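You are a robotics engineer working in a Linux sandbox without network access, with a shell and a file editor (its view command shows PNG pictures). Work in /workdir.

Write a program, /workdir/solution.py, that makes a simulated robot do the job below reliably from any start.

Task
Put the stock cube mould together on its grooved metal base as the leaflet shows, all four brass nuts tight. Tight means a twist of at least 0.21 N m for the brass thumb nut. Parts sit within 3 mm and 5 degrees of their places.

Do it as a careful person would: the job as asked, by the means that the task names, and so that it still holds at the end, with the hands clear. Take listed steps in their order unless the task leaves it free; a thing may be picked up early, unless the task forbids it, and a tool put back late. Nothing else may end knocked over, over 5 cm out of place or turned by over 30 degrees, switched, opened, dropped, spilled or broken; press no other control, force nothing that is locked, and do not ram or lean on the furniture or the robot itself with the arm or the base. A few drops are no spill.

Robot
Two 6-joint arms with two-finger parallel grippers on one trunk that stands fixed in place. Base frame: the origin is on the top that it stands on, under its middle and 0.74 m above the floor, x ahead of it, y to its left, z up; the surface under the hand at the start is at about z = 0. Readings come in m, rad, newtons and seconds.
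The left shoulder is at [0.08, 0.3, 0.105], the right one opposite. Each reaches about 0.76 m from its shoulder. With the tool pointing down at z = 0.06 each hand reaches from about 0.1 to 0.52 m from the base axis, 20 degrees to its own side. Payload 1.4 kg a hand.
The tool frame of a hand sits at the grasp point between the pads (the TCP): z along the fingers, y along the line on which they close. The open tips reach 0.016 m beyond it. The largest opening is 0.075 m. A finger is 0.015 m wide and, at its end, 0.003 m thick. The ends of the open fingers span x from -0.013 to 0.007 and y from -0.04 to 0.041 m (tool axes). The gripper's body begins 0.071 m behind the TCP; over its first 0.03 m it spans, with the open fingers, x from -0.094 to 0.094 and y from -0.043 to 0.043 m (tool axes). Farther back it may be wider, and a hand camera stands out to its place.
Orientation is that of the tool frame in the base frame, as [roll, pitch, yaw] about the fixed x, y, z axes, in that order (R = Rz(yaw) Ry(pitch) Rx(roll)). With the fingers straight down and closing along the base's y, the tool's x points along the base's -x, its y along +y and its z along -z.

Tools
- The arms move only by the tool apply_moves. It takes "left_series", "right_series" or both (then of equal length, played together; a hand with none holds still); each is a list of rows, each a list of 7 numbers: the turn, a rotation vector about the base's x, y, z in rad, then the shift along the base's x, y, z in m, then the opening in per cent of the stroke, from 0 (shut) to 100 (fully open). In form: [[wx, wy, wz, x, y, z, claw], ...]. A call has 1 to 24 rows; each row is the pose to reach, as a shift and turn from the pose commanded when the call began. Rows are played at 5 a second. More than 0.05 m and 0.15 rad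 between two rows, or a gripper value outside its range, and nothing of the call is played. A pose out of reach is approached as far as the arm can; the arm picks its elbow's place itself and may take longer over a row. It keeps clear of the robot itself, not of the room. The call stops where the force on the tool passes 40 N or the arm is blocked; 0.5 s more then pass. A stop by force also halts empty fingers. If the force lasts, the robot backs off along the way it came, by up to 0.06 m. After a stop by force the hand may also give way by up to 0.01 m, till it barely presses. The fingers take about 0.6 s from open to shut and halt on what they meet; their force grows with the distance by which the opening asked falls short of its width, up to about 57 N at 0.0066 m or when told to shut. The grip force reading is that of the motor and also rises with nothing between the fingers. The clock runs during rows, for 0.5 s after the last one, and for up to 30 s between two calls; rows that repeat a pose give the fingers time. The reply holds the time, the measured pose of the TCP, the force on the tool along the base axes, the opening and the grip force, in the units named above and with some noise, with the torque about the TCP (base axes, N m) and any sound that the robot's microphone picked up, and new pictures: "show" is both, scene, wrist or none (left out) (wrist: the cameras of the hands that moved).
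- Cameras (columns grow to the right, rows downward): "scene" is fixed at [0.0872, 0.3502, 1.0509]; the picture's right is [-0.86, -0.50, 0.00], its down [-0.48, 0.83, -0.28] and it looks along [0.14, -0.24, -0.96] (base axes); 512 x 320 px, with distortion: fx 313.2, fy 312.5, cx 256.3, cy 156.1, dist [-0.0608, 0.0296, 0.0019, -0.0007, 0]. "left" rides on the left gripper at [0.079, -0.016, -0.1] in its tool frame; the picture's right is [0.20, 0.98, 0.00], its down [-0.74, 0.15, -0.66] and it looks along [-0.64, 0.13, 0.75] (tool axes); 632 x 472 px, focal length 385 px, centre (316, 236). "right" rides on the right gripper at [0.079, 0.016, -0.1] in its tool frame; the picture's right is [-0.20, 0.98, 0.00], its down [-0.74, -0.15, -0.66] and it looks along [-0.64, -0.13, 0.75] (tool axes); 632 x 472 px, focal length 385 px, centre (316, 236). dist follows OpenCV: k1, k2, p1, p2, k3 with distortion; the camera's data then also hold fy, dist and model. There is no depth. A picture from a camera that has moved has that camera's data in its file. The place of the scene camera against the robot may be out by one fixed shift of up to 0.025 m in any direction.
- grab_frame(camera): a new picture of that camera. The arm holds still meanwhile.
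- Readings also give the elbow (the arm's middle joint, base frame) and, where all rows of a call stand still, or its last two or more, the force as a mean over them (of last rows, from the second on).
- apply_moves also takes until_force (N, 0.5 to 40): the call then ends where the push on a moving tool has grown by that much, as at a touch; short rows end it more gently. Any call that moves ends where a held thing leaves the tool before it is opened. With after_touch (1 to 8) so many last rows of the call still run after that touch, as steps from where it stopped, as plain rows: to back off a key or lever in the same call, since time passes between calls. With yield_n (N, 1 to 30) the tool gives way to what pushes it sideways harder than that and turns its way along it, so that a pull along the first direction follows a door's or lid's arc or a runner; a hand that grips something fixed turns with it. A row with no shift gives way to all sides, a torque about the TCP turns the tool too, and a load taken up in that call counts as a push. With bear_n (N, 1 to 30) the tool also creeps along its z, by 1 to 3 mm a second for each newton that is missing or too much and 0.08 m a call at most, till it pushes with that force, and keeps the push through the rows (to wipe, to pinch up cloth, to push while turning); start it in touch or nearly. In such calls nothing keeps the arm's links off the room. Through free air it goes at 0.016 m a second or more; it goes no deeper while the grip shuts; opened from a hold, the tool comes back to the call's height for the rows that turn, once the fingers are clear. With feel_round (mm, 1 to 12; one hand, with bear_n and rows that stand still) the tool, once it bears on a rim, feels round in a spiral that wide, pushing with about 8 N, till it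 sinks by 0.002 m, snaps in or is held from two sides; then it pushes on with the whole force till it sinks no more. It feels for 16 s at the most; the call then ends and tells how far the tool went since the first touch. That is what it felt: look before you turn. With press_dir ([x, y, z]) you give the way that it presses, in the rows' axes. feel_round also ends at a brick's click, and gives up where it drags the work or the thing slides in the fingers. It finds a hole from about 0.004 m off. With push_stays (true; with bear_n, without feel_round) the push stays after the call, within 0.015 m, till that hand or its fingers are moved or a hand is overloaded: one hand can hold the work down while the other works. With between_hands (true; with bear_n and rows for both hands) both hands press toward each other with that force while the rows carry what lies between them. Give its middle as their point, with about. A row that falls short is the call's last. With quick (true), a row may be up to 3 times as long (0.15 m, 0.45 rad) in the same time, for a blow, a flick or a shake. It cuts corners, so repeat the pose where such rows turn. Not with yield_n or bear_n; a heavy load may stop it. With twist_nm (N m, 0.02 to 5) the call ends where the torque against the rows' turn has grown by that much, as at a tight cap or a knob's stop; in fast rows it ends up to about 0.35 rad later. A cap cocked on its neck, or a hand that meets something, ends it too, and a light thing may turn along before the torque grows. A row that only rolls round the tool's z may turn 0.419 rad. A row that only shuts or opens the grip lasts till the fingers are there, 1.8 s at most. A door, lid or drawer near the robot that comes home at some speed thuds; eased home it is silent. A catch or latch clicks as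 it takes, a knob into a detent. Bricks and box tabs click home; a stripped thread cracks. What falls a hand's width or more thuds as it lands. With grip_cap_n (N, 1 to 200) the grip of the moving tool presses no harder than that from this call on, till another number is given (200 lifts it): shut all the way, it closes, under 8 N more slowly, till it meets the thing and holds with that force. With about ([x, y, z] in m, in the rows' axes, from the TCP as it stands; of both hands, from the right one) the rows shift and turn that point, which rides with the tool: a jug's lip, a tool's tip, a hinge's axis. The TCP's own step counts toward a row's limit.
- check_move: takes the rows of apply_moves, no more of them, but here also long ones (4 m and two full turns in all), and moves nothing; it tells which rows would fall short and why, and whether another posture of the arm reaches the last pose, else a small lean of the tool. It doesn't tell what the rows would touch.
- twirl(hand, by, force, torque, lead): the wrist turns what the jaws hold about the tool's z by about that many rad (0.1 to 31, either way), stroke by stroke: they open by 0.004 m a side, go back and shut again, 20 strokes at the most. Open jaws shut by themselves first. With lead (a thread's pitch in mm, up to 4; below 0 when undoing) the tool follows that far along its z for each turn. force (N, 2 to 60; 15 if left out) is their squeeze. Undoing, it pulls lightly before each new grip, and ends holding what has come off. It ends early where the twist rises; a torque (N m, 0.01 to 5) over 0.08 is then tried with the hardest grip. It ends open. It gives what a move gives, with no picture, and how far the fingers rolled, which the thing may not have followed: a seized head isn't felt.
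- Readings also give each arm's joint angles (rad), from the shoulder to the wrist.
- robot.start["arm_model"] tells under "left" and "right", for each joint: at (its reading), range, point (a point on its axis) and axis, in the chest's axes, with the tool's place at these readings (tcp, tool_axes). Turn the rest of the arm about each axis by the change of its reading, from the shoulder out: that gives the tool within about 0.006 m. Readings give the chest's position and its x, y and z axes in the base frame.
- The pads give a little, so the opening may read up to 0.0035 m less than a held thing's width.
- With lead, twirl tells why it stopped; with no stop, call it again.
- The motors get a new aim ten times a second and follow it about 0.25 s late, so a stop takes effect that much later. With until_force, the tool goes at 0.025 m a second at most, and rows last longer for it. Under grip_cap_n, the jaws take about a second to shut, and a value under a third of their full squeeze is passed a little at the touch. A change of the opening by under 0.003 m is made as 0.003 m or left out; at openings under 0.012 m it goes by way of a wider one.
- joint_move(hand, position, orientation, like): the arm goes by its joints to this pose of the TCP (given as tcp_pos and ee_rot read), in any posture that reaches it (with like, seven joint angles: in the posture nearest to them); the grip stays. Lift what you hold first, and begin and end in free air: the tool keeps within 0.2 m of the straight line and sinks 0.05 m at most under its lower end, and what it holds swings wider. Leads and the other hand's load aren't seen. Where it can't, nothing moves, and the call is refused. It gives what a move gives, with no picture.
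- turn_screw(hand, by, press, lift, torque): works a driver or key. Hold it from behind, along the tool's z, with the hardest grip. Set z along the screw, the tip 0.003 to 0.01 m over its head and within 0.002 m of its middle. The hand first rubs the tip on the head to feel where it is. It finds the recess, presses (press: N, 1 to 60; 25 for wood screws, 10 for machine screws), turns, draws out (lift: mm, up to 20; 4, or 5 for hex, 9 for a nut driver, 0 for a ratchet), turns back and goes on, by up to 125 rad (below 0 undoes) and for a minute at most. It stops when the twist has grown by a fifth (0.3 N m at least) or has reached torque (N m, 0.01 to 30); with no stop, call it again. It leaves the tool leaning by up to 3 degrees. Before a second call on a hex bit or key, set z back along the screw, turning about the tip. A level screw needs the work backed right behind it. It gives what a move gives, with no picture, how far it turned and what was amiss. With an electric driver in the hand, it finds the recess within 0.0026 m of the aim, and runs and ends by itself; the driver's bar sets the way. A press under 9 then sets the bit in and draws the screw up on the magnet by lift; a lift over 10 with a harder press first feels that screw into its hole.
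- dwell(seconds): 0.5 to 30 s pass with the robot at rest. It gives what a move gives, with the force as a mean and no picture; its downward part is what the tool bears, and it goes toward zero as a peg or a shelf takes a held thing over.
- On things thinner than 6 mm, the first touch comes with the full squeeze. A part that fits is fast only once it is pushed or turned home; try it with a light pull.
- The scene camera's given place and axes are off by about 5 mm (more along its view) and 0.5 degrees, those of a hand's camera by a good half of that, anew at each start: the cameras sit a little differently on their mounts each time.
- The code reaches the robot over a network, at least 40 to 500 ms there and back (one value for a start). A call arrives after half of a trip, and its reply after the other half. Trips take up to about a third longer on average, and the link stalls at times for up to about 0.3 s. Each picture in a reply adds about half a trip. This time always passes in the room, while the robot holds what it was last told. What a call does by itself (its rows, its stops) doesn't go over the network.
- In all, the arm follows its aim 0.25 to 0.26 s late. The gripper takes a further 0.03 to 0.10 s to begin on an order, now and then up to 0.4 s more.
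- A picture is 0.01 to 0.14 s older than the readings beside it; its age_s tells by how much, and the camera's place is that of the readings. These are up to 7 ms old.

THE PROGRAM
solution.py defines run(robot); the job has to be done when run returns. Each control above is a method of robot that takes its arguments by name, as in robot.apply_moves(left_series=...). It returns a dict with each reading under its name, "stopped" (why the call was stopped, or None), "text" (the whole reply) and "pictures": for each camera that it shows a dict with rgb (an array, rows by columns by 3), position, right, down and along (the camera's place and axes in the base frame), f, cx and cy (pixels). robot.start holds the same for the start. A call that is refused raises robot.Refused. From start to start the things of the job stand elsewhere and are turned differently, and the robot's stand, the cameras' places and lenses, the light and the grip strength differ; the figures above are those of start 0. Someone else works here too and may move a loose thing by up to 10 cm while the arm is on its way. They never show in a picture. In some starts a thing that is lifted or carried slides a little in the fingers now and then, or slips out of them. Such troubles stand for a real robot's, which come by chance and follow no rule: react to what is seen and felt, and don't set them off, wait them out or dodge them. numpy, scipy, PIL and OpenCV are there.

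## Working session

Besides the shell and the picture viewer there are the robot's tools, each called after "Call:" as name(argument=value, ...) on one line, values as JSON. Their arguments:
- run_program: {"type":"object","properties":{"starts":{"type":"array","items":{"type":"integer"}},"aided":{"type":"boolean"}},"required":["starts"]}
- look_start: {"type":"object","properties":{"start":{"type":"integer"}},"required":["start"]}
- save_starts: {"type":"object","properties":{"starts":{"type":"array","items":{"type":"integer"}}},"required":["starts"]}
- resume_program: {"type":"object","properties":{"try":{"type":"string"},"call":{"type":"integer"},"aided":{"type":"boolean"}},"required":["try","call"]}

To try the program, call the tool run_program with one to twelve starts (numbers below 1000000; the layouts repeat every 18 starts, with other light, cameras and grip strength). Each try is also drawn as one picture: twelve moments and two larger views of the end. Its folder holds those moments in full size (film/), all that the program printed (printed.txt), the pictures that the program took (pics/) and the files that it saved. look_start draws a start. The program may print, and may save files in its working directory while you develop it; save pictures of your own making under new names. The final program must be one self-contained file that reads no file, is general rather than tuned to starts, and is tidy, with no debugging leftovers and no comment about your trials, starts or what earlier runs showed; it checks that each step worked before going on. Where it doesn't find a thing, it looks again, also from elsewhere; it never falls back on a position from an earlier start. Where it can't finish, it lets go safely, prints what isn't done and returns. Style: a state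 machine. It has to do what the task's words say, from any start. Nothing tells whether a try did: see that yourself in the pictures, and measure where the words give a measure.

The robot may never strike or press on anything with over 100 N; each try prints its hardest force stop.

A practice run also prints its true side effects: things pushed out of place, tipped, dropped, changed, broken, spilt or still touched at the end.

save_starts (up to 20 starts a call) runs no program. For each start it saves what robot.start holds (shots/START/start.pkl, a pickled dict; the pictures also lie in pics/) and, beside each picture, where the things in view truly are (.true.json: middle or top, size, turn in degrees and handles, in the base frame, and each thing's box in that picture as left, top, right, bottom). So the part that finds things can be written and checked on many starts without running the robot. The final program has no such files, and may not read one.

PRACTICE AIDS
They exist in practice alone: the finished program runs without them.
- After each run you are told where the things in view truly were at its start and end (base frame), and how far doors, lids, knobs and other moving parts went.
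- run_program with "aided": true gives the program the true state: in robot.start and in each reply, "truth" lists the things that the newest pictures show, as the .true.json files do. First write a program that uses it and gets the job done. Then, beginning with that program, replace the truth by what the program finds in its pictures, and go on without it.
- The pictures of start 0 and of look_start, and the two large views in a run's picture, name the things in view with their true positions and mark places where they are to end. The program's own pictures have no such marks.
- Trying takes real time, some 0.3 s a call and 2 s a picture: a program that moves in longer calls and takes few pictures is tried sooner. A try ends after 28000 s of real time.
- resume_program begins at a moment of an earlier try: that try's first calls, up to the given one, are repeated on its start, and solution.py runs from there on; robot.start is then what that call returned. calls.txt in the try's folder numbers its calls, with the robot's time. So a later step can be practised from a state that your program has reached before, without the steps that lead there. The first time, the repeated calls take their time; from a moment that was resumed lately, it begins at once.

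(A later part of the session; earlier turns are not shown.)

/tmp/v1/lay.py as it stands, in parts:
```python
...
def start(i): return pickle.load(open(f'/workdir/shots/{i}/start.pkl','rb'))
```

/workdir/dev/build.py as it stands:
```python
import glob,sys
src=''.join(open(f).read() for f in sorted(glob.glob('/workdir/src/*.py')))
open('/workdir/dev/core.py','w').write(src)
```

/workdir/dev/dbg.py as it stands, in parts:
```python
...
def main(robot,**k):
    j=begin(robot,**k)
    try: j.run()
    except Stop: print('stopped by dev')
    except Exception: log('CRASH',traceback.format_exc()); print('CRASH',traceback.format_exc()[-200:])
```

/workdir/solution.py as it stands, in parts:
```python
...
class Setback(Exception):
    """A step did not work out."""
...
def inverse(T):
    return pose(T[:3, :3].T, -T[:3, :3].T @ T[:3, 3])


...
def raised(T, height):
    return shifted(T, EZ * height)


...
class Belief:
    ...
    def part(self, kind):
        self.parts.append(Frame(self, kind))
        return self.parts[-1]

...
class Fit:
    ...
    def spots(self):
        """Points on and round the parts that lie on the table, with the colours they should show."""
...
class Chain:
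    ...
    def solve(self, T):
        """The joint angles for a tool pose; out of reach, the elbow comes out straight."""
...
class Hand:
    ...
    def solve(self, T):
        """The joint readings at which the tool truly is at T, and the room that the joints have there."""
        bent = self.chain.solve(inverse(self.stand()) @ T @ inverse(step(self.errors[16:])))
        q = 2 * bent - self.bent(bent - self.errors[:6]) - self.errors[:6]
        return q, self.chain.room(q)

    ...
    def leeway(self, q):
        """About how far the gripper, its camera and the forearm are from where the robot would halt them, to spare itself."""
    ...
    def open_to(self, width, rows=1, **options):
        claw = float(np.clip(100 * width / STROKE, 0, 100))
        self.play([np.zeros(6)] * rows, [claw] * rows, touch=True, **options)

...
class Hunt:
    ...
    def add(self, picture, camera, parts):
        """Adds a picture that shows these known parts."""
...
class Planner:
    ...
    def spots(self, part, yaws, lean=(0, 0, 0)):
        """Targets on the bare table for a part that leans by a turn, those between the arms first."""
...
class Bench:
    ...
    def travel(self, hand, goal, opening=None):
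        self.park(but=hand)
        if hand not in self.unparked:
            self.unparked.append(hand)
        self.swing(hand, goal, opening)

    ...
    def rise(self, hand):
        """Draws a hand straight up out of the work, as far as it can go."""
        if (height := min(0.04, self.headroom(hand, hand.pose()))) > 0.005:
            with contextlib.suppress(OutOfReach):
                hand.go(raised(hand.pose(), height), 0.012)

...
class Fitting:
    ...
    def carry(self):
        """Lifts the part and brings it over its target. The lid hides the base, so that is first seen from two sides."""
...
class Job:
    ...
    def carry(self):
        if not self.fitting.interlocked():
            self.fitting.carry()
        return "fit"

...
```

```bash
cd /workdir/dev; OMP_NUM_THREADS=1 python3 smoke.py 0 | tail -3; python3 unused.py; cat > stub38.py <<'E'
import sys; sys.path.insert(0,'/workdir/dev')
import dbg, core, itertools, collections
def run(robot):
    key=int(robot.start['pictures']['scene']['rgb'].sum())
    todo=collections.Counter([{'nut':2,'cross slat':1},{'nut':2,'long slat':1},{'nut':2},{},{}][key%5]); carry=core.Fitting.carry
    print('forced',dict(todo)); dropped=set()
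    def forced(s):
        k,b,h=s.part.kind,s.bench,s.hand
        if not s.target.seat or todo[k]<=0 or s.part in dropped: return carry(s)
        b.rise(h)
        for t in itertools.islice(b.planner.spots(s.part,core.YAWS),key%7*(40 if k=='nut' else 1),3000,5):
            T=core.raised(t.local@core.inverse(s.part.local),0.09); q,room=h.solve(T)
            if room>0.08 and h.leeway(q)>0.05:
                todo[k]-=1; dropped.add(s.part); b.travel(h,T); h.open_to(0.06,2); h.open_to(0,3)
                raise core.Setback('forced drop of '+k)
        return carry(s)
    core.Fitting.carry=forced; dbg.LIMIT=6600
    dbg.main(robot,resume=None,ov=False)
E
cp stub38.py ../solution.py
```

```text
The mould is together and its four nuts are tight.
636 calls 20 checks
never read ['_']
attrs never read []
long lines []
```

Call:
run_program(starts=[450,452,453,454,456,460,461,462,463,465,466,467], aided=true)

```text
start 450: the program ran to its end; ended at 2275 s after 1250 calls; force stops 0; side effects: none; picture: runs/038_start450/film.png
truly, at the start (base frame, m): mould base middle [0.371, 0.114, 0.039], turned -95.0 degrees; long slat middle [0.19, 0.41, 0.025], turned -126.0 degrees; long slat middle [0.214, 0.392, 0.025], turned -126.0 degrees; long slat middle [0.238, 0.375, 0.025], turned -126.0 degrees; long slat middle [0.263, 0.357, 0.025], turned -126.0 degrees; cross slat middle [0.451, 0.484, 0.021], turned 2.0 degrees; cross slat middle [0.452, 0.452, 0.021], turned 2.0 degrees; cross slat middle [0.454, 0.421, 0.021], turned 2.0 degrees; cross slat middle [0.455, 0.389, 0.021], turned 2.0 degrees; cross slat middle [0.456, 0.357, 0.021], turned 2.0 degrees; cross slat middle [0.457, 0.325, 0.021], turned 2.0 degrees; mould lid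 middle [0.409, -0.16, 0.018], turned -89.0 degrees; clamp bar middle [0.272, -0.346, 0.006], turned -10.0 degrees; clamp bar middle [0.157, -0.202, 0.006], turned -84.0 degrees; brass thumb nut middle [0.508, 0.071, 0.008], turned -82.0 degrees; brass thumb nut middle [0.281, -0.148, 0.008], turned -86.0 degrees
truly, at the end (base frame, m): mould base middle [0.371, 0.114, 0.039], turned -95.0 degrees; mould lid middle [0.371, 0.114, 0.059], turned -95.0 degrees; clamp bar middle [0.367, 0.055, 0.06], turned -5.0 degrees; clamp bar middle [0.375, 0.174, 0.06], turned -5.0 degrees; brass thumb nut middle [0.456, 0.167, 0.074], turned -128.0 degrees; brass thumb nut middle [0.286, 0.061, 0.074], turned 32.0 degrees; brass thumb nut middle [0.446, 0.048, 0.074], turned -49.0 degrees; brass thumb nut middle [0.296, 0.181, 0.074], turned 116.0 degrees; handle post middle [0.193, -0.59, 0.056], turned -90.0 degrees; thumb knob middle [0.133, -0.59, 0.023], turned -90.0 degrees; peg board middle [0.163, -0.59, 0.015], turned -90.0 degrees; sesame oil cruet middle [0.123, -0.672, 0.044], turned -90.0 degrees; pepper shaker middle [0.196, -0.672, 0.038], turned -90.0 degrees; slat holder middle [0.226, 0.383, 0.008], turned -126.0 degrees; salt shaker middle [0.123, -0.745, 0.038], turned -90.0 degrees; rice vinegar cruet middle [0.196, -0.745, 0.044], turned -90.0 degrees
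forced {'nut': 2, 'long slat': 1}
carry: forced drop of long slat
carry: right arm: stopped in row 4 (right hand): the held thing left the tool; the commanded pose is now the measured one
carry: left arm: stopped in row 6 (left hand): the held thing left the tool; the commanded pose is now the measured one
carry: forced drop of nut
pick: the nut isn't where it was
pick: the nut isn't where it was
inspect: the nut isn't where it was
The mould is together and its four nuts are tight.

start 452: the program ran to its end; ended at 2420 s after 1358 calls; force stops 0; side effects: none; picture: runs/038_start452/film.png
truly, at the start (base frame, m): mould base middle [0.382, 0.056, 0.039], turned -89.0 degrees; long slat middle [0.234, 0.298, 0.025], turned -80.0 degrees; long slat middle [0.264, 0.304, 0.025], turned -80.0 degrees; long slat middle [0.293, 0.309, 0.025], turned -80.0 degrees; long slat middle [0.323, 0.314, 0.025], turned -80.0 degrees; cross slat middle [0.476, 0.392, 0.021], turned 5.0 degrees; cross slat middle [0.479, 0.361, 0.021], turned 5.0 degrees; cross slat middle [0.482, 0.329, 0.021], turned 5.0 degrees; cross slat middle [0.484, 0.297, 0.021], turned 5.0 degrees; cross slat middle [0.487, 0.266, 0.021], turned 5.0 degrees; cross slat middle [0.489, 0.234, 0.021], turned 5.0 degrees; mould lid middle [0.444, -0.179, 0.018], turned -92.0 degrees; clamp bar middle [0.346, -0.185, 0.006], turned -90.0 degrees; clamp bar middle [0.305, -0.371, 0.006], turned 3.0 degrees; brass thumb nut middle [0.235, -0.019, 0.008], turned -177.0 degrees; brass thumb nut middle [0.29, -0.096, 0.008], turned -164.0 degrees
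truly, at the end (base frame, m): mould base middle [0.382, 0.056, 0.039], turned -90.0 degrees; mould lid middle [0.382, 0.054, 0.058], turned -89.0 degrees; clamp bar middle [0.382, -0.005, 0.06], turned -180.0 degrees; clamp bar middle [0.382, 0.115, 0.06], turned 0.0 degrees; brass thumb nut middle [0.302, 0.115, 0.074], turned 139.0 degrees; brass thumb nut middle [0.462, 0.116, 0.074], turned -108.0 degrees; brass thumb nut middle [0.463, -0.004, 0.074], turned 136.0 degrees; brass thumb nut middle [0.303, -0.005, 0.074], turned 149.0 degrees; handle post middle [0.193, -0.64, 0.056], turned -90.0 degrees; thumb knob middle [0.133, -0.64, 0.023], turned -90.0 degrees; peg board middle [0.163, -0.64, 0.015], turned -90.0 degrees; sesame oil cruet middle [0.123, -0.722, 0.044], turned -90.0 degrees; pepper shaker middle [0.196, -0.722, 0.038], turned -90.0 degrees; salt shaker middle [0.123, -0.795, 0.038], turned -90.0 degrees; slat holder middle [0.278, 0.306, 0.008], turned -81.0 degrees; rice vinegar cruet middle [0.196, -0.795, 0.044], turned -90.0 degrees
forced {'nut': 2, 'long slat': 1}
carry: forced drop of long slat
carry: forced drop of nut
carry: forced drop of nut
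The mould is together and its four nuts are tight.

start 453: the program ran to its end; ended at 2206 s after 1194 calls; force stops 0; side effects: none; picture: runs/038_start453/film.png
truly, at the start (base frame, m): mould base middle [0.374, 0.001, 0.039], turned 97.0 degrees; long slat middle [0.216, 0.298, 0.025], turned -105.0 degrees; long slat middle [0.245, 0.291, 0.025], turned -105.0 degrees; long slat middle [0.274, 0.283, 0.025], turned -105.0 degrees; long slat middle [0.303, 0.275, 0.025], turned -105.0 degrees; cross slat middle [0.429, 0.376, 0.021], turned 24.0 degrees; cross slat middle [0.442, 0.346, 0.021], turned 24.0 degrees; cross slat middle [0.455, 0.317, 0.021], turned 24.0 degrees; cross slat middle [0.468, 0.288, 0.021], turned 24.0 degrees; cross slat middle [0.48, 0.259, 0.021], turned 24.0 degrees; cross slat middle [0.493, 0.23, 0.021], turned 24.0 degrees; mould lid middle [0.44, -0.253, 0.018], turned -88.0 degrees; clamp bar middle [0.177, 0.07, 0.006], turned -130.0 degrees; clamp bar middle [0.305, -0.466, 0.006], turned 58.0 degrees; brass thumb nut middle [0.028, -0.128, 0.008], turned 74.0 degrees; brass thumb nut middle [0.215, -0.159, 0.008], turned -175.0 degrees
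truly, at the end (base frame, m): mould base middle [0.374, 0.001, 0.039], turned 97.0 degrees; mould lid middle [0.374, 0.0, 0.059], turned -83.0 degrees; clamp bar middle [0.366, 0.061, 0.06], turned 7.0 degrees; clamp bar middle [0.381, -0.059, 0.06], turned -173.0 degrees; brass thumb nut middle [0.446, 0.07, 0.074], turned 27.0 degrees; brass thumb nut middle [0.461, -0.049, 0.074], turned 144.0 degrees; brass thumb nut middle [0.302, -0.068, 0.074], turned 53.0 degrees; handle post middle [0.193, -0.69, 0.056], turned -90.0 degrees; thumb knob middle [0.133, -0.69, 0.023], turned -90.0 degrees; peg board middle [0.163, -0.69, 0.015], turned -90.0 degrees; sesame oil cruet middle [0.123, -0.772, 0.044], turned -90.0 degrees; pepper shaker middle [0.196, -0.772, 0.038], turned -90.0 degrees; slat holder middle [0.258, 0.287, 0.008], turned -105.0 degrees; salt shaker middle [0.123, -0.845, 0.038], turned -90.0 degrees; rice vinegar cruet middle [0.196, -0.845, 0.044], turned -90.0 degrees; cruet stand middle [0.318, -0.81, 0.063], turned -90.0 degrees
forced {}
pick: the bar has been moved
The mould is together and its four nuts are tight.

start 454: the program ran to its end; ended at 1891 s after 743 calls; force stops 0; side effects: none; picture: runs/038_start454/film.png
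truly, at the start (base frame, m): mould base middle [0.381, -0.075, 0.039], turned -96.0 degrees; long slat middle [0.21, 0.207, 0.025], turned -103.0 degrees; long slat middle [0.239, 0.2, 0.025], turned -103.0 degrees; long slat middle [0.268, 0.194, 0.025], turned -103.0 degrees; long slat middle [0.297, 0.187, 0.025], turned -103.0 degrees; cross slat middle [0.434, 0.276, 0.021], turned 4.0 degrees; cross slat middle [0.436, 0.244, 0.021], turned 4.0 degrees; cross slat middle [0.438, 0.213, 0.021], turned 4.0 degrees; cross slat middle [0.44, 0.181, 0.021], turned 4.0 degrees; cross slat middle [0.442, 0.149, 0.021], turned 4.0 degrees; cross slat middle [0.444, 0.117, 0.021], turned 4.0 degrees; mould lid middle [0.436, -0.331, 0.018], turned -75.0 degrees; clamp bar middle [0.237, -0.338, 0.006], turned -87.0 degrees; clamp bar middle [0.3, -0.368, 0.006], turned -85.0 degrees; brass thumb nut middle [0.097, -0.433, 0.008], turned 80.0 degrees; brass thumb nut middle [0.262, -0.511, 0.008], turned -2.0 degrees
truly, at the end (base frame, m): mould base middle [0.382, -0.074, 0.039], turned -96.0 degrees; long slat middle [0.338, -0.07, 0.03], turned -96.0 degrees; long slat middle [0.368, -0.073, 0.03], turned -96.0 degrees; long slat middle [0.427, -0.078, 0.03], turned -96.0 degrees; long slat middle [0.398, -0.075, 0.03], turned -96.0 degrees; cross slat middle [0.378, -0.119, 0.034], turned -6.0 degrees; cross slat middle [0.381, -0.089, 0.034], turned -6.0 degrees; cross slat middle [0.381, -0.094, 0.048], turned -6.0 degrees; cross slat middle [0.375, -0.149, 0.034], turned -6.0 degrees; mould lid middle [0.436, -0.331, 0.018], turned -75.0 degrees; clamp bar middle [0.237, -0.338, 0.006], turned -87.0 degrees; clamp bar middle [0.3, -0.368, 0.006], turned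 -85.0 degrees; brass thumb nut middle [0.097, -0.433, 0.008], turned 80.0 degrees; brass thumb nut middle [0.262, -0.511, 0.008], turned -2.0 degrees; handle post middle [0.193, -0.79, 0.056], turned -90.0 degrees; thumb knob middle [0.133, -0.79, 0.023], turned -90.0 degrees
forced {'nut': 2}
fit: the cross slat doesn't go home
inspect: the cross slat isn't where it was
fit: the cross slat doesn't go home
inspect: the cross slat isn't where it was
fit: the cross slat doesn't go home
inspect: the cross slat isn't where it was
fit: the cross slat doesn't go home
inspect: the cross slat isn't where it was
fit: the cross slat doesn't go home
inspect: the cross slat isn't where it was
fit: the cross slat doesn't go home
inspect: the cross slat isn't where it was
pick: the cross slat isn't where it was
Not done: 4 x cross slat not in place, 1 x lid not in place, 2 x bar not in place, 4 x nut not in place, 4 x nut not tight

start 456: the program ran to its end; ended at 1949 s after 1069 calls; force stops 0; side effects: none; picture: runs/038_start456/film.png
truly, at the start (base frame, m): mould base middle [0.388, -0.183, 0.039], turned -89.0 degrees; long slat middle [0.138, -0.01, 0.025], turned -106.0 degrees; long slat middle [0.167, -0.018, 0.025], turned -106.0 degrees; long slat middle [0.196, -0.027, 0.025], turned -106.0 degrees; long slat middle [0.225, -0.035, 0.025], turned -106.0 degrees; cross slat middle [0.447, 0.17, 0.021], turned 5.0 degrees; cross slat middle [0.449, 0.139, 0.021], turned 5.0 degrees; cross slat middle [0.452, 0.107, 0.021], turned 5.0 degrees; cross slat middle [0.455, 0.075, 0.021], turned 5.0 degrees; cross slat middle [0.458, 0.044, 0.021], turned 5.0 degrees; cross slat middle [0.461, 0.012, 0.021], turned 5.0 degrees; mould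 lid middle [0.453, -0.435, 0.018], turned -90.0 degrees; clamp bar middle [0.338, -0.435, 0.006], turned -94.0 degrees; clamp bar middle [0.288, -0.452, 0.006], turned -92.0 degrees; brass thumb nut middle [0.232, -0.182, 0.008], turned -122.0 degrees; brass thumb nut middle [0.226, -0.435, 0.008], turned -44.0 degrees
truly, at the end (base frame, m): mould base middle [0.387, -0.183, 0.039], turned -89.0 degrees; long slat middle [0.342, -0.184, 0.03], turned -89.0 degrees; long slat middle [0.372, -0.183, 0.03], turned -89.0 degrees; long slat middle [0.432, -0.183, 0.03], turned 91.0 degrees; long slat middle [0.402, -0.183, 0.03], turned -89.0 degrees; cross slat middle [0.387, -0.138, 0.034], turned 1.0 degrees; cross slat middle [0.387, -0.108, 0.034], turned 0.0 degrees; cross slat middle [0.387, -0.168, 0.034], turned 1.0 degrees; cross slat middle [0.387, -0.198, 0.034], turned 1.0 degrees; cross slat middle [0.387, -0.228, 0.034], turned 1.0 degrees; mould lid middle [0.388, -0.185, 0.058], turned 90.0 degrees; clamp bar middle [0.388, -0.243, 0.06], turned 1.0 degrees; clamp bar middle [0.387, -0.123, 0.06], turned 1.0 degrees; brass thumb nut middle [0.468, -0.242, 0.074], turned -57.0 degrees; brass thumb nut middle [0.308, -0.244, 0.074], turned -163.0 degrees; brass thumb nut middle [0.307, -0.124, 0.074], turned 159.0 degrees
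forced {}
fit: the cross slat doesn't go home
inspect: the cross slat isn't where it was
The mould is together and its four nuts are tight.

start 460: the program ran to its end; ended at 2352 s after 1218 calls; force stops 0; side effects: none; picture: runs/038_start460/film.png
truly, at the start (base frame, m): mould base middle [0.381, -0.094, 0.039], turned -103.0 degrees; long slat middle [0.22, 0.188, 0.025], turned -92.0 degrees; long slat middle [0.25, 0.187, 0.025], turned -92.0 degrees; long slat middle [0.28, 0.186, 0.025], turned -92.0 degrees; long slat middle [0.31, 0.186, 0.025], turned -92.0 degrees; cross slat middle [0.534, 0.257, 0.021], turned -26.0 degrees; cross slat middle [0.52, 0.229, 0.021], turned -26.0 degrees; cross slat middle [0.506, 0.2, 0.021], turned -26.0 degrees; cross slat middle [0.492, 0.171, 0.021], turned -26.0 degrees; cross slat middle [0.478, 0.143, 0.021], turned -26.0 degrees; cross slat middle [0.464, 0.114, 0.021], turned -26.0 degrees; mould lid middle [0.46, -0.367, 0.018], turned -88.0 degrees; clamp bar middle [0.352, -0.336, 0.006], turned -91.0 degrees; clamp bar middle [0.125, -0.471, 0.006], turned -116.0 degrees; brass thumb nut middle [0.337, -0.509, 0.008], turned -134.0 degrees; brass thumb nut middle [0.23, -0.129, 0.008], turned 83.0 degrees
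truly, at the end (base frame, m): mould base middle [0.381, -0.094, 0.039], turned -103.0 degrees; mould lid middle [0.382, -0.093, 0.058], turned 77.0 degrees; clamp bar middle [0.368, -0.151, 0.06], turned -13.0 degrees; clamp bar middle [0.395, -0.034, 0.06], turned -13.0 degrees; brass thumb nut middle [0.289, -0.134, 0.074], turned -80.0 degrees; brass thumb nut middle [0.445, -0.17, 0.074], turned 69.0 degrees; brass thumb nut middle [0.316, -0.017, 0.074], turned -149.0 degrees; brass thumb nut middle [0.472, -0.053, 0.074], turned -63.0 degrees; handle post middle [0.193, -0.79, 0.056], turned -90.0 degrees; thumb knob middle [0.133, -0.79, 0.023], turned -90.0 degrees; peg board middle [0.163, -0.79, 0.015], turned -90.0 degrees; sesame oil cruet middle [0.123, -0.872, 0.044], turned -90.0 degrees; pepper shaker middle [0.196, -0.872, 0.038], turned -90.0 degrees; slat holder middle [0.264, 0.187, 0.008], turned -92.0 degrees
forced {}
carry: right arm: stopped in row 4 (right hand): the held thing left the tool; the commanded pose is now the measured one
The mould is together and its four nuts are tight.

start 461: the program ran to its end; ended at 2147 s after 1207 calls; force stops 0; side effects: none; picture: runs/038_start461/film.png
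truly, at the start (base frame, m): mould base middle [0.386, 0.122, 0.039], turned -89.0 degrees; long slat middle [0.205, 0.352, 0.025], turned -74.0 degrees; long slat middle [0.234, 0.36, 0.025], turned -74.0 degrees; long slat middle [0.263, 0.368, 0.025], turned -74.0 degrees; long slat middle [0.291, 0.376, 0.025], turned -74.0 degrees; cross slat middle [0.439, 0.445, 0.021], turned 20.0 degrees; cross slat middle [0.45, 0.415, 0.021], turned 20.0 degrees; cross slat middle [0.461, 0.385, 0.021], turned 20.0 degrees; cross slat middle [0.472, 0.356, 0.021], turned 20.0 degrees; cross slat middle [0.483, 0.326, 0.021], turned 20.0 degrees; cross slat middle [0.494, 0.296, 0.021], turned 20.0 degrees; mould lid middle [0.448, -0.116, 0.018], turned -92.0 degrees; clamp bar middle [0.334, -0.145, 0.006], turned -93.0 degrees; clamp bar middle [0.246, -0.168, 0.006], turned -79.0 degrees; brass thumb nut middle [0.161, 0.18, 0.008], turned 160.0 degrees; brass thumb nut middle [0.233, 0.215, 0.008], turned -111.0 degrees
truly, at the end (base frame, m): mould base middle [0.386, 0.122, 0.039], turned -89.0 degrees; cross slat middle [0.385, 0.137, 0.034], turned 2.0 degrees; mould lid middle [0.386, 0.121, 0.058], turned -88.0 degrees; clamp bar middle [0.388, 0.062, 0.06], turned 1.0 degrees; clamp bar middle [0.385, 0.182, 0.06], turned 1.0 degrees; brass thumb nut middle [0.465, 0.184, 0.074], turned -59.0 degrees; brass thumb nut middle [0.305, 0.18, 0.074], turned -85.0 degrees; brass thumb nut middle [0.468, 0.064, 0.074], turned -60.0 degrees; brass thumb nut middle [0.308, 0.06, 0.074], turned -163.0 degrees; handle post middle [0.193, -0.59, 0.056], turned -90.0 degrees; thumb knob middle [0.133, -0.59, 0.023], turned -90.0 degrees; peg board middle [0.163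, -0.59, 0.015], turned -90.0 degrees; sesame oil cruet middle [0.123, -0.672, 0.044], turned -90.0 degrees; pepper shaker middle [0.196, -0.672, 0.038], turned -90.0 degrees; salt shaker middle [0.123, -0.745, 0.038], turned -90.0 degrees; slat holder middle [0.246, 0.363, 0.008], turned -74.0 degrees
forced {'nut': 2, 'cross slat': 1}
carry: forced drop of cross slat
carry: forced drop of nut
carry: left arm: stopped in row 5 (left hand): the held thing left the tool; the commanded pose is now the measured one
carry: left arm: stopped in row 4 (left hand): the held thing left the tool; the commanded pose is now the measured one
The mould is together and its four nuts are tight.

start 462: the program ran to its end; ended at 2445 s after 1318 calls; force stops 0; side effects: none; picture: runs/038_start462/film.png
truly, at the start (base frame, m): mould base middle [0.388, -0.01, 0.039], turned 88.0 degrees; long slat middle [0.19, 0.301, 0.025], turned -120.0 degrees; long slat middle [0.216, 0.286, 0.025], turned -120.0 degrees; long slat middle [0.242, 0.271, 0.025], turned -120.0 degrees; long slat middle [0.268, 0.256, 0.025], turned -120.0 degrees; cross slat middle [0.443, 0.343, 0.021], turned -1.0 degrees; cross slat middle [0.442, 0.312, 0.021], turned -1.0 degrees; cross slat middle [0.442, 0.28, 0.021], turned -1.0 degrees; cross slat middle [0.441, 0.248, 0.021], turned -1.0 degrees; cross slat middle [0.44, 0.216, 0.021], turned -1.0 degrees; cross slat middle [0.439, 0.184, 0.021], turned -1.0 degrees; mould lid middle [0.453, -0.235, 0.018], turned -90.0 degrees; clamp bar middle [0.319, -0.23, 0.006], turned -63.0 degrees; clamp bar middle [0.309, -0.385, 0.006], turned 13.0 degrees; brass thumb nut middle [0.225, -0.098, 0.008], turned -10.0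 degrees; brass thumb nut middle [0.087, -0.129, 0.008], turned -176.0 degrees
truly, at the end (base frame, m): mould base middle [0.388, -0.01, 0.039], turned 88.0 degrees; mould lid middle [0.387, -0.009, 0.059], turned -91.0 degrees; clamp bar middle [0.386, -0.07, 0.06], turned -2.0 degrees; clamp bar middle [0.39, 0.05, 0.06], turned -2.0 degrees; brass thumb nut middle [0.465, -0.073, 0.074], turned 152.0 degrees; brass thumb nut middle [0.47, 0.047, 0.074], turned -159.0 degrees; brass thumb nut middle [0.306, -0.067, 0.074], turned -43.0 degrees; brass thumb nut middle [0.31, 0.053, 0.074], turned 143.0 degrees; handle post middle [0.193, -0.69, 0.056], turned -90.0 degrees; thumb knob middle [0.133, -0.69, 0.023], turned -90.0 degrees; peg board middle [0.163, -0.69, 0.015], turned -90.0 degrees; sesame oil cruet middle [0.123, -0.772, 0.044], turned -90.0 degrees; pepper shaker middle [0.196, -0.772, 0.038], turned -90.0 degrees; slat holder middle [0.228, 0.279, 0.008], turned -120.0 degrees; salt shaker middle [0.123, -0.845, 0.038], turned -90.0 degrees; rice vinegar cruet middle [0.196, -0.845, 0.044], turned -90.0 degrees
forced {'nut': 2}
carry: forced drop of nut
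carry: forced drop of nut
The mould is together and its four nuts are tight.

start 463: the program ran to its end; ended at 1941 s after 1058 calls; force stops 0; side effects: none; picture: runs/038_start463/film.png
truly, at the start (base frame, m): mould base middle [0.226, 0.073, 0.039], turned -4.0 degrees; long slat middle [0.183, 0.331, 0.025], turned -74.0 degrees; long slat middle [0.212, 0.339, 0.025], turned -74.0 degrees; long slat middle [0.24, 0.347, 0.025], turned -74.0 degrees; long slat middle [0.269, 0.355, 0.025], turned -74.0 degrees; cross slat middle [0.404, 0.383, 0.021], turned 3.0 degrees; cross slat middle [0.406, 0.351, 0.021], turned 3.0 degrees; cross slat middle [0.407, 0.319, 0.021], turned 3.0 degrees; cross slat middle [0.409, 0.287, 0.021], turned 3.0 degrees; cross slat middle [0.41, 0.256, 0.021], turned 3.0 degrees; cross slat middle [0.412, 0.224, 0.021], turned 3.0 degrees; mould lid middle [0.401, -0.191, 0.018], turned -91.0 degrees; clamp bar middle [0.289, -0.193, 0.006], turned -92.0 degrees; clamp bar middle [0.204, -0.14, 0.006], turned -86.0 degrees; brass thumb nut middle [0.021, -0.178, 0.008], turned 179.0 degrees; brass thumb nut middle [0.103, -0.18, 0.008], turned 178.0 degrees
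truly, at the end (base frame, m): mould base middle [0.226, 0.073, 0.039], turned -4.0 degrees; mould lid middle [0.226, 0.073, 0.059], turned -4.0 degrees; clamp bar middle [0.166, 0.077, 0.06], turned -94.0 degrees; clamp bar middle [0.286, 0.07, 0.06], turned -93.0 degrees; brass thumb nut middle [0.291, 0.149, 0.075], turned -7.0 degrees; brass thumb nut middle [0.281, -0.01, 0.074], turned -144.0 degrees; brass thumb nut middle [0.171, 0.157, 0.075], turned -7.0 degrees; handle post middle [0.143, -0.64, 0.056], turned -90.0 degrees; thumb knob middle [0.083, -0.64, 0.023], turned -90.0 degrees; peg board middle [0.113, -0.64, 0.015], turned -90.0 degrees; sesame oil cruet middle [0.073, -0.722, 0.044], turned -90.0 degrees; pepper shaker middle [0.146, -0.722, 0.038], turned -90.0 degrees; slat holder middle [0.226, 0.343, 0.008], turned -74.0 degrees; salt shaker middle [0.073, -0.795, 0.038], turned -90.0 degrees; rice vinegar cruet middle [0.146, -0.795, 0.044], turned -90.0 degrees; cruet stand middle [0.268, -0.76, 0.063], turned -90.0 degrees
forced {}
pick: left arm: row 16 (row 16: the arm would meet the other arm; short by 0.017 m and 0.052 rad)
The mould is together and its four nuts are tight.

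start 465: the program ran to its end; ended at 2262 s after 1180 calls; force stops 0; side effects: none; picture: runs/038_start465/film.png
truly, at the start (base frame, m): mould base middle [0.368, 0.11, 0.039], turned -90.0 degrees; long slat middle [0.231, 0.359, 0.025], turned -74.0 degrees; long slat middle [0.26, 0.367, 0.025], turned -74.0 degrees; long slat middle [0.288, 0.376, 0.025], turned -74.0 degrees; long slat middle [0.317, 0.384, 0.025], turned -74.0 degrees; cross slat middle [0.46, 0.457, 0.021], turned 13.0 degrees; cross slat middle [0.467, 0.426, 0.021], turned 13.0 degrees; cross slat middle [0.474, 0.395, 0.021], turned 13.0 degrees; cross slat middle [0.481, 0.364, 0.021], turned 13.0 degrees; cross slat middle [0.488, 0.333, 0.021], turned 13.0 degrees; cross slat middle [0.495, 0.302, 0.021], turned 13.0 degrees; mould lid middle [0.461, -0.136, 0.018], turned 90.0 degrees; clamp bar middle [0.349, -0.125, 0.006], turned -92.0 degrees; clamp bar middle [0.302, -0.15, 0.006], turned -90.0 degrees; brass thumb nut middle [0.508, 0.089, 0.008], turned 10.0 degrees; brass thumb nut middle [0.173, 0.005, 0.008], turned -64.0 degrees
truly, at the end (base frame, m): mould base middle [0.368, 0.11, 0.039], turned -90.0 degrees; cross slat middle [0.368, 0.155, 0.034], turned 0.0 degrees; cross slat middle [0.368, 0.125, 0.034], turned 0.0 degrees; mould lid middle [0.366, 0.109, 0.059], turned 90.0 degrees; clamp bar middle [0.369, 0.05, 0.06], turned -180.0 degrees; clamp bar middle [0.367, 0.17, 0.06], turned 0.0 degrees; brass thumb nut middle [0.448, 0.17, 0.075], turned -120.0 degrees; brass thumb nut middle [0.288, 0.05, 0.074], turned 176.0 degrees; brass thumb nut middle [0.448, 0.05, 0.075], turned 70.0 degrees; brass thumb nut middle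 [0.288, 0.17, 0.074], turned -7.0 degrees; handle post middle [0.193, -0.59, 0.056], turned -90.0 degrees; thumb knob middle [0.133, -0.59, 0.023], turned -90.0 degrees; peg board middle [0.163, -0.59, 0.015], turned -90.0 degrees; sesame oil cruet middle [0.123, -0.672, 0.044], turned -90.0 degrees; pepper shaker middle [0.196, -0.672, 0.038], turned -90.0 degrees; salt shaker middle [0.123, -0.745, 0.038], turned -90.0 degrees
forced {'nut': 2}
pick: the bar isn't where it was
carry: left arm: stopped in row 10 (left hand): the held thing left the tool; the commanded pose is now the measured one
carry: forced drop of nut
carry: left arm: stopped in row 6 (left hand): the held thing left the tool; the commanded pose is now the measured one
The mould is together and its four nuts are tight.

start 466: the program ran to its end; ended at 2637 s after 1406 calls; force stops 0; side effects: none; picture: runs/038_start466/film.png
truly, at the start (base frame, m): mould base middle [0.397, -0.079, 0.039], turned -92.0 degrees; long slat middle [0.137, 0.146, 0.025], turned -106.0 degrees; long slat middle [0.166, 0.138, 0.025], turned -106.0 degrees; long slat middle [0.195, 0.13, 0.025], turned -106.0 degrees; long slat middle [0.224, 0.122, 0.025], turned -106.0 degrees; cross slat middle [0.489, 0.263, 0.021], turned -17.0 degrees; cross slat middle [0.48, 0.232, 0.021], turned -17.0 degrees; cross slat middle [0.47, 0.202, 0.021], turned -17.0 degrees; cross slat middle [0.46, 0.172, 0.021], turned -17.0 degrees; cross slat middle [0.451, 0.141, 0.021], turned -17.0 degrees; cross slat middle [0.441, 0.111, 0.021], turned -17.0 degrees; mould lid middle [0.451, -0.315, 0.018], turned -90.0 degrees; clamp bar middle [0.322, -0.331, 0.006], turned -66.0 degrees;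 clamp bar middle [0.276, -0.516, 0.006], turned -7.0 degrees; brass thumb nut middle [0.246, -0.135, 0.008], turned -166.0 degrees; brass thumb nut middle [0.122, -0.16, 0.008], turned -130.0 degrees
truly, at the end (base frame, m): mould base middle [0.396, -0.079, 0.039], turned -92.0 degrees; mould lid middle [0.396, -0.078, 0.059], turned 88.0 degrees; clamp bar middle [0.394, -0.139, 0.06], turned -2.0 degrees; clamp bar middle [0.399, -0.019, 0.06], turned -2.0 degrees; brass thumb nut middle [0.478, -0.022, 0.074], turned 160.0 degrees; brass thumb nut middle [0.474, -0.142, 0.074], turned -133.0 degrees; brass thumb nut middle [0.319, -0.017, 0.074], turned -50.0 degrees; brass thumb nut middle [0.314, -0.137, 0.074], turned -101.0 degrees; handle post middle [0.193, -0.79, 0.056], turned -90.0 degrees; thumb knob middle [0.133, -0.79, 0.023], turned -90.0 degrees; peg board middle [0.163, -0.79, 0.015], turned -90.0 degrees; sesame oil cruet middle [0.123, -0.872, 0.044], turned -90.0 degrees; pepper shaker middle [0.196, -0.872, 0.038], turned -90.0 degrees; slat holder middle [0.183, 0.139, 0.008], turned -106.0 degrees
forced {'nut': 2}
carry: forced drop of nut
carry: forced drop of nut
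inspect: the nut isn't where it was
inspect: the nut isn't where it was
The mould is together and its four nuts are tight.

start 467: the program ran to its end; ended at 2344 s after 1170 calls; force stops 0; side effects: none; picture: runs/038_start467/film.png
truly, at the start (base frame, m): mould base middle [0.399, -0.004, 0.039], turned -91.0 degrees; long slat middle [0.191, 0.238, 0.025], turned -87.0 degrees; long slat middle [0.221, 0.239, 0.025], turned -87.0 degrees; long slat middle [0.251, 0.241, 0.025], turned -87.0 degrees; long slat middle [0.281, 0.242, 0.025], turned -87.0 degrees; cross slat middle [0.462, 0.353, 0.021], turned -3.0 degrees; cross slat middle [0.46, 0.322, 0.021], turned -3.0 degrees; cross slat middle [0.459, 0.29, 0.021], turned -3.0 degrees; cross slat middle [0.457, 0.258, 0.021], turned -3.0 degrees; cross slat middle [0.455, 0.226, 0.021], turned -3.0 degrees; cross slat middle [0.454, 0.194, 0.021], turned -3.0 degrees; mould lid middle [0.44, -0.262, 0.018], turned -86.0 degrees; clamp bar middle [0.201, -0.369, 0.006], turned -125.0 degrees; clamp bar middle [0.272, 0.023, 0.006], turned -89.0 degrees; brass thumb nut middle [0.177, 0.05, 0.008], turned 85.0 degrees; brass thumb nut middle [0.164, -0.075, 0.008], turned 24.0 degrees
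truly, at the end (base frame, m): mould base middle [0.399, -0.004, 0.039], turned -91.0 degrees; mould lid middle [0.398, -0.003, 0.059], turned -91.0 degrees; clamp bar middle [0.398, -0.063, 0.06], turned 179.0 degrees; clamp bar middle [0.4, 0.057, 0.06], turned -1.0 degrees; brass thumb nut middle [0.32, 0.058, 0.074], turned 102.0 degrees; brass thumb nut middle [0.318, -0.062, 0.074], turned 96.0 degrees; handle post middle [0.193, -0.69, 0.056], turned -90.0 degrees; thumb knob middle [0.133, -0.69, 0.023], turned -90.0 degrees; peg board middle [0.163, -0.69, 0.015], turned -90.0 degrees; sesame oil cruet middle [0.123, -0.772, 0.044], turned -90.0 degrees; pepper shaker middle [0.196, -0.772, 0.038], turned -90.0 degrees; slat holder middle [0.237, 0.24, 0.008], turned -88.0 degrees; salt shaker middle [0.123, -0.845, 0.038], turned -90.0 degrees; rice vinegar cruet middle [0.196, -0.845, 0.044], turned -90.0 degrees; cruet stand middle [0.318, -0.81, 0.063], turned -90.0 degrees
forced {}
The mould is together and its four nuts are tight.
```

```bash
cd /workdir; cat dev/src_036/*.py > solution.py; cp -r src dev/src_038; grep "SETBACK\|PLAN\|HUNT\|FORGET\|INSPECT" runs/038_start454/dbg.txt | sed 's/TRUTH \[[^]]*\]//; s/  */ /g; s/array//g; s/\[ /[/g' | cut -c1-210 | sed -n '1,34p'
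```

```text
[92] PLAN (0.64, 'right', 'long slat#11', 'tilt', 0.5, ([0., 0., 20.]), 'seat', '', '', ([0., -45., 12.])) 1.4s
[124] INSPECT long slat#11 [-0.1 0.4 0.1 0.6 -1.4 -1.8] inbase [-0.7 45.2 30. ] yaw -96.0 tilt 0 [0.012, 0.048]
[124] PLAN (0.64, 'left', 'long slat#10', 'tilt', 0.4, ([0., 0., 20.]), 'seat', '', '', ([0., -15., 12.])) 0.8s
[150] INSPECT long slat#10 [0. 0.1 0.2 1.8 -1.3 -1.3] inbase [-0.7 16. 30. ] yaw -96.0 tilt 0 [0.012, 0.048]
[150] PLAN (0.55, 'left', 'long slat#12', 'tilt', 0.3, ([0., 0., 20.]), 'seat', '', '', ([0., 15., 12.])) 0.5s
[187] INSPECT long slat#12 [-0.1 -0.2 0.1 6. -2.7 -1.3] inbase [-0.4 -15.1 30. ] yaw -96.0 tilt 0 [0.012, 0.048]
[187] PLAN (0.5, 'left', 'long slat#13', 'tilt', 0.2, ([0., 0., 20.]), 'seat', '', '', ([0., 45., 12.])) 0.3s
[210] INSPECT long slat#13 [0.1 -0. 0.4 0.9 0.1 -5.4] inbase [-0.4 -44.3 30. ] yaw -96.0 tilt 0 [0.012, 0.048]
[210] PLAN (2.0, 'right', 'cross slat#14', 'tilt', 0.6, ([3.9, 0. , 19. ]), 'seat', '', '', ([-75., 0., 20.])) 0.4s
[248] INSPECT cross slat#14 [0. 0.6 -0.3 4.7 1. -2.7] inbase [73.3 0.7 34. ] yaw -6.0 tilt 0 [0.02, 0.048]
[248] PLAN (1.69, 'left', 'cross slat#19', 'tilt', 0.6, ([3.9, 0. , 19. ]), 'seat', '', '', ([-45., 0., 20.])) 0.4s
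[284] INSPECT cross slat#19 [-0.1 0.4 -0.2 0.6 -0.7 1.1] inbase [44.2 0.6 34. ] yaw -5.0 tilt 0 [0.02, 0.048]
[284] PLAN (1.43, 'left', 'cross slat#18', 'tilt', 0.5, ([2.8, 0. , 19. ]), 'seat', '', '', ([-15., 0., 20.])) 0.6s
[333] SETBACK the cross slat doesn't go home
[337] SETBACK the cross slat isn't where it was
[337] FORGET cross slat#18 [380.6 -92.9 28.6]
[348] HUNT cross slat#18 [380.6 -92.9] 17s False
[357] HUNT cross slat#18 [413.7 207.3] 14s False
[366] HUNT cross slat#18 [455.5 -43. ] 34s False
[378] HUNT cross slat#18 [412.2 164.1] 31s False
[384] HUNT cross slat#18 [386.5 -182.7] 20s False
[390] HUNT cross slat#18 [300. -53.1] 42s ('mid [439.5 163.7 30.2] x [-95.6 -26.8 12.4] z [29.3 -82. 49.2]', None, False, ' inbase [-229.1 37.3 21. ] yaw 4.0 tilt 0 [0.007, 0.035]')
[390] PLAN (3.27, 'left', 'cross slat#17', 'tilt', 0.3, ([-29.6, 0. , 19. ]), 'seat', '', '', ([-15., 0., 20.])) 2.4s
[438] SETBACK the cross slat doesn't go home
[442] SETBACK the cross slat isn't where it was
[442] FORGET cross slat#17 [380.1 -95.6 33.5]
[453] HUNT cross slat#17 [380.1 -95.6] 50s False
[462] HUNT cross slat#17 [439.4 142.5] 15s False
[471] HUNT cross slat#17 [323.1 -26. ] 38s False
[480] HUNT cross slat#17 [418.4 139.1] 15s False
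[489] HUNT cross slat#17 [468.9 -81. ] 35s ('mid [379.1 -94.8 47.1] x [99.5 -9.8 0.1] z [-0.2 -0.7 100. ]', None, False, ' inbase [19.1 -0. 48. ] yaw -6.0 tilt 1 [0.034, 0.062]')
[489] PLAN (0.97, 'right', 'cross slat#17', 'tilt', 0.1, ([-1.9, 0. , 19. ]), 'seat', '', '', ([-15., 0., 20.])) 0.3s
[522] SETBACK the cross slat doesn't go home
[526] SETBACK the cross slat isn't where it was
```

```bash
cd /workdir; ls; ls dev; wc -l src/*.py; cat dev/lg.sh; cat dev/mk.sh; cat dev/stub38.py; diff <(cat dev/src_036/*.py) solution.py && echo same036
```

```text
dev
pics
runs
shots
solution.py
src
start0
__pycache__
a.png
af.py
arm_028_start220.pkl
arm_028_start222.pkl
arm_028_start223.pkl
arm_028_start226.pkl
arm_028_start232.pkl
arm_028_start233.pkl
arm_031_start314.pkl
arm_031_start316.pkl
b.png
bar.pkl
bar.png
bar1.py
bar2.py
bar3.py
base.pkl
base.png
bench.py
bm.py
bs.py
bs2.py
build.py
bw.py
cmp5.py
coll.pkl
core.py
crack.pkl
crack.png
db.py
dbg.py
drop.py
drops.py
dv.py
ed.py
es.py
ex.py
exp.py
ext.py
f1.py
fitarm.py
geo.py
h_left.png
h_scene.png
he.py
hole.py
hs.py
ins.py
jl.py
kin.py
lay.py
lead.py
lg.sh
lid.pkl
lid.png
lid.py
lid2.py
lid3.py
lid4.py
lid5.py
lid6.py
lid7.py
lrack.pkl
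lrack.png
m0.png
m1.png
meet.py
mk.sh
mkbench.py
mont.py
montage.py
ms.py
n13.py
nf.py
pb.py
pd.py
pf.py
pg.py
ph.py
pl.py
pq.py
pr.py
pr2.py
pr3.py
pr4.py
pr5.py
pr6.py
pr7.py
pr8.py
probe.py
probe2.py
probes_48213623.pkl
probes_48806254.pkl
prof.py
py.py
rc.py
reach.py
rec.py
rh.py
rp.py
rq.py
sets.pkl
sh.py
sl.py
sl2.py
smoke.py
src_020
src_022
src_025
src_026
src_028
src_031
src_032
src_034
src_035b
src_036
src_038
stk.py
stub38.py
sv.py
sv2.py
sv3.py
sv4.py
sv5.py
sv6.py
sv7.py
t1.py
t2.py
t3.py
t4.py
t5.py
t6.py
t7.py
t8.py
t9.py
tr.py
tr2.py
truths.py
tw.py
u1.py
u2.py
u3.py
u4.py
u5.py
u6.py
u7.py
un.py
unused.py
v1.py
v2.py
vis.py
w1.py
w10.py
w2.py
w3.py
w4.py
w5.py
w6.py
w7.py
w8.py
w9.py
   128 src/00_head.py
   254 src/10_shapes.py
   125 src/20_picture.py
   366 src/30_belief.py
   405 src/40_arm.py
   117 src/50_table.py
   118 src/55_hunt.py
   263 src/60_plan.py
   433 src/70_bench.py
   145 src/74_fit.py
    82 src/76_screw.py
   193 src/80_job.py
  2629 total
#!/bin/bash
# lg.sh run from to [pattern]
awk -v a=$2 -v b=$3 '{n=substr($1,2)+0} n>=a&&n<=b' /workdir/runs/$1/dbg.txt | grep -v LAST | grep "${4:-.}" | sed 's/TRUTH \[[^]]*\]//; s/  */ /g; s/array//g; s/\[ /[/g' | cut -c1-${W:-170}
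#!/bin/bash
# usage: mk.sh 'stop expression' [checkpoint file] ; writes the dev solution.py
cd /workdir; python3 dev/build.py
R=None; [ -n "$2" ] && R="'/workdir/runs/$2'"
cat > solution.py <<F
import sys; sys.path.insert(0,'/workdir/dev')
import dbg
def run(robot): dbg.main(robot,resume=$R,stop=lambda j:$1)
F
import sys; sys.path.insert(0,'/workdir/dev')
import dbg, core, itertools, collections
def run(robot):
    key=int(robot.start['pictures']['scene']['rgb'].sum())
    todo=collections.Counter([{'nut':2,'cross slat':1},{'nut':2,'long slat':1},{'nut':2},{},{}][key%5]); carry=core.Fitting.carry
    print('forced',dict(todo)); dropped=set()
    def forced(s):
        k,b,h=s.part.kind,s.bench,s.hand
        if not s.target.seat or todo[k]<=0 or s.part in dropped: return carry(s)
        b.rise(h)
        for t in itertools.islice(b.planner.spots(s.part,core.YAWS),key%7*(40 if k=='nut' else 1),3000,5):
            T=core.raised(t.local@core.inverse(s.part.local),0.09); q,room=h.solve(T)
            if room>0.08 and h.leeway(q)>0.05:
                todo[k]-=1; dropped.add(s.part); b.travel(h,T); h.open_to(0.06,2); h.open_to(0,3)
                raise core.Setback('forced drop of '+k)
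        return carry(s)
    core.Fitting.carry=forced; dbg.LIMIT=6600
    dbg.main(robot,resume=None,ov=False)
same036
```

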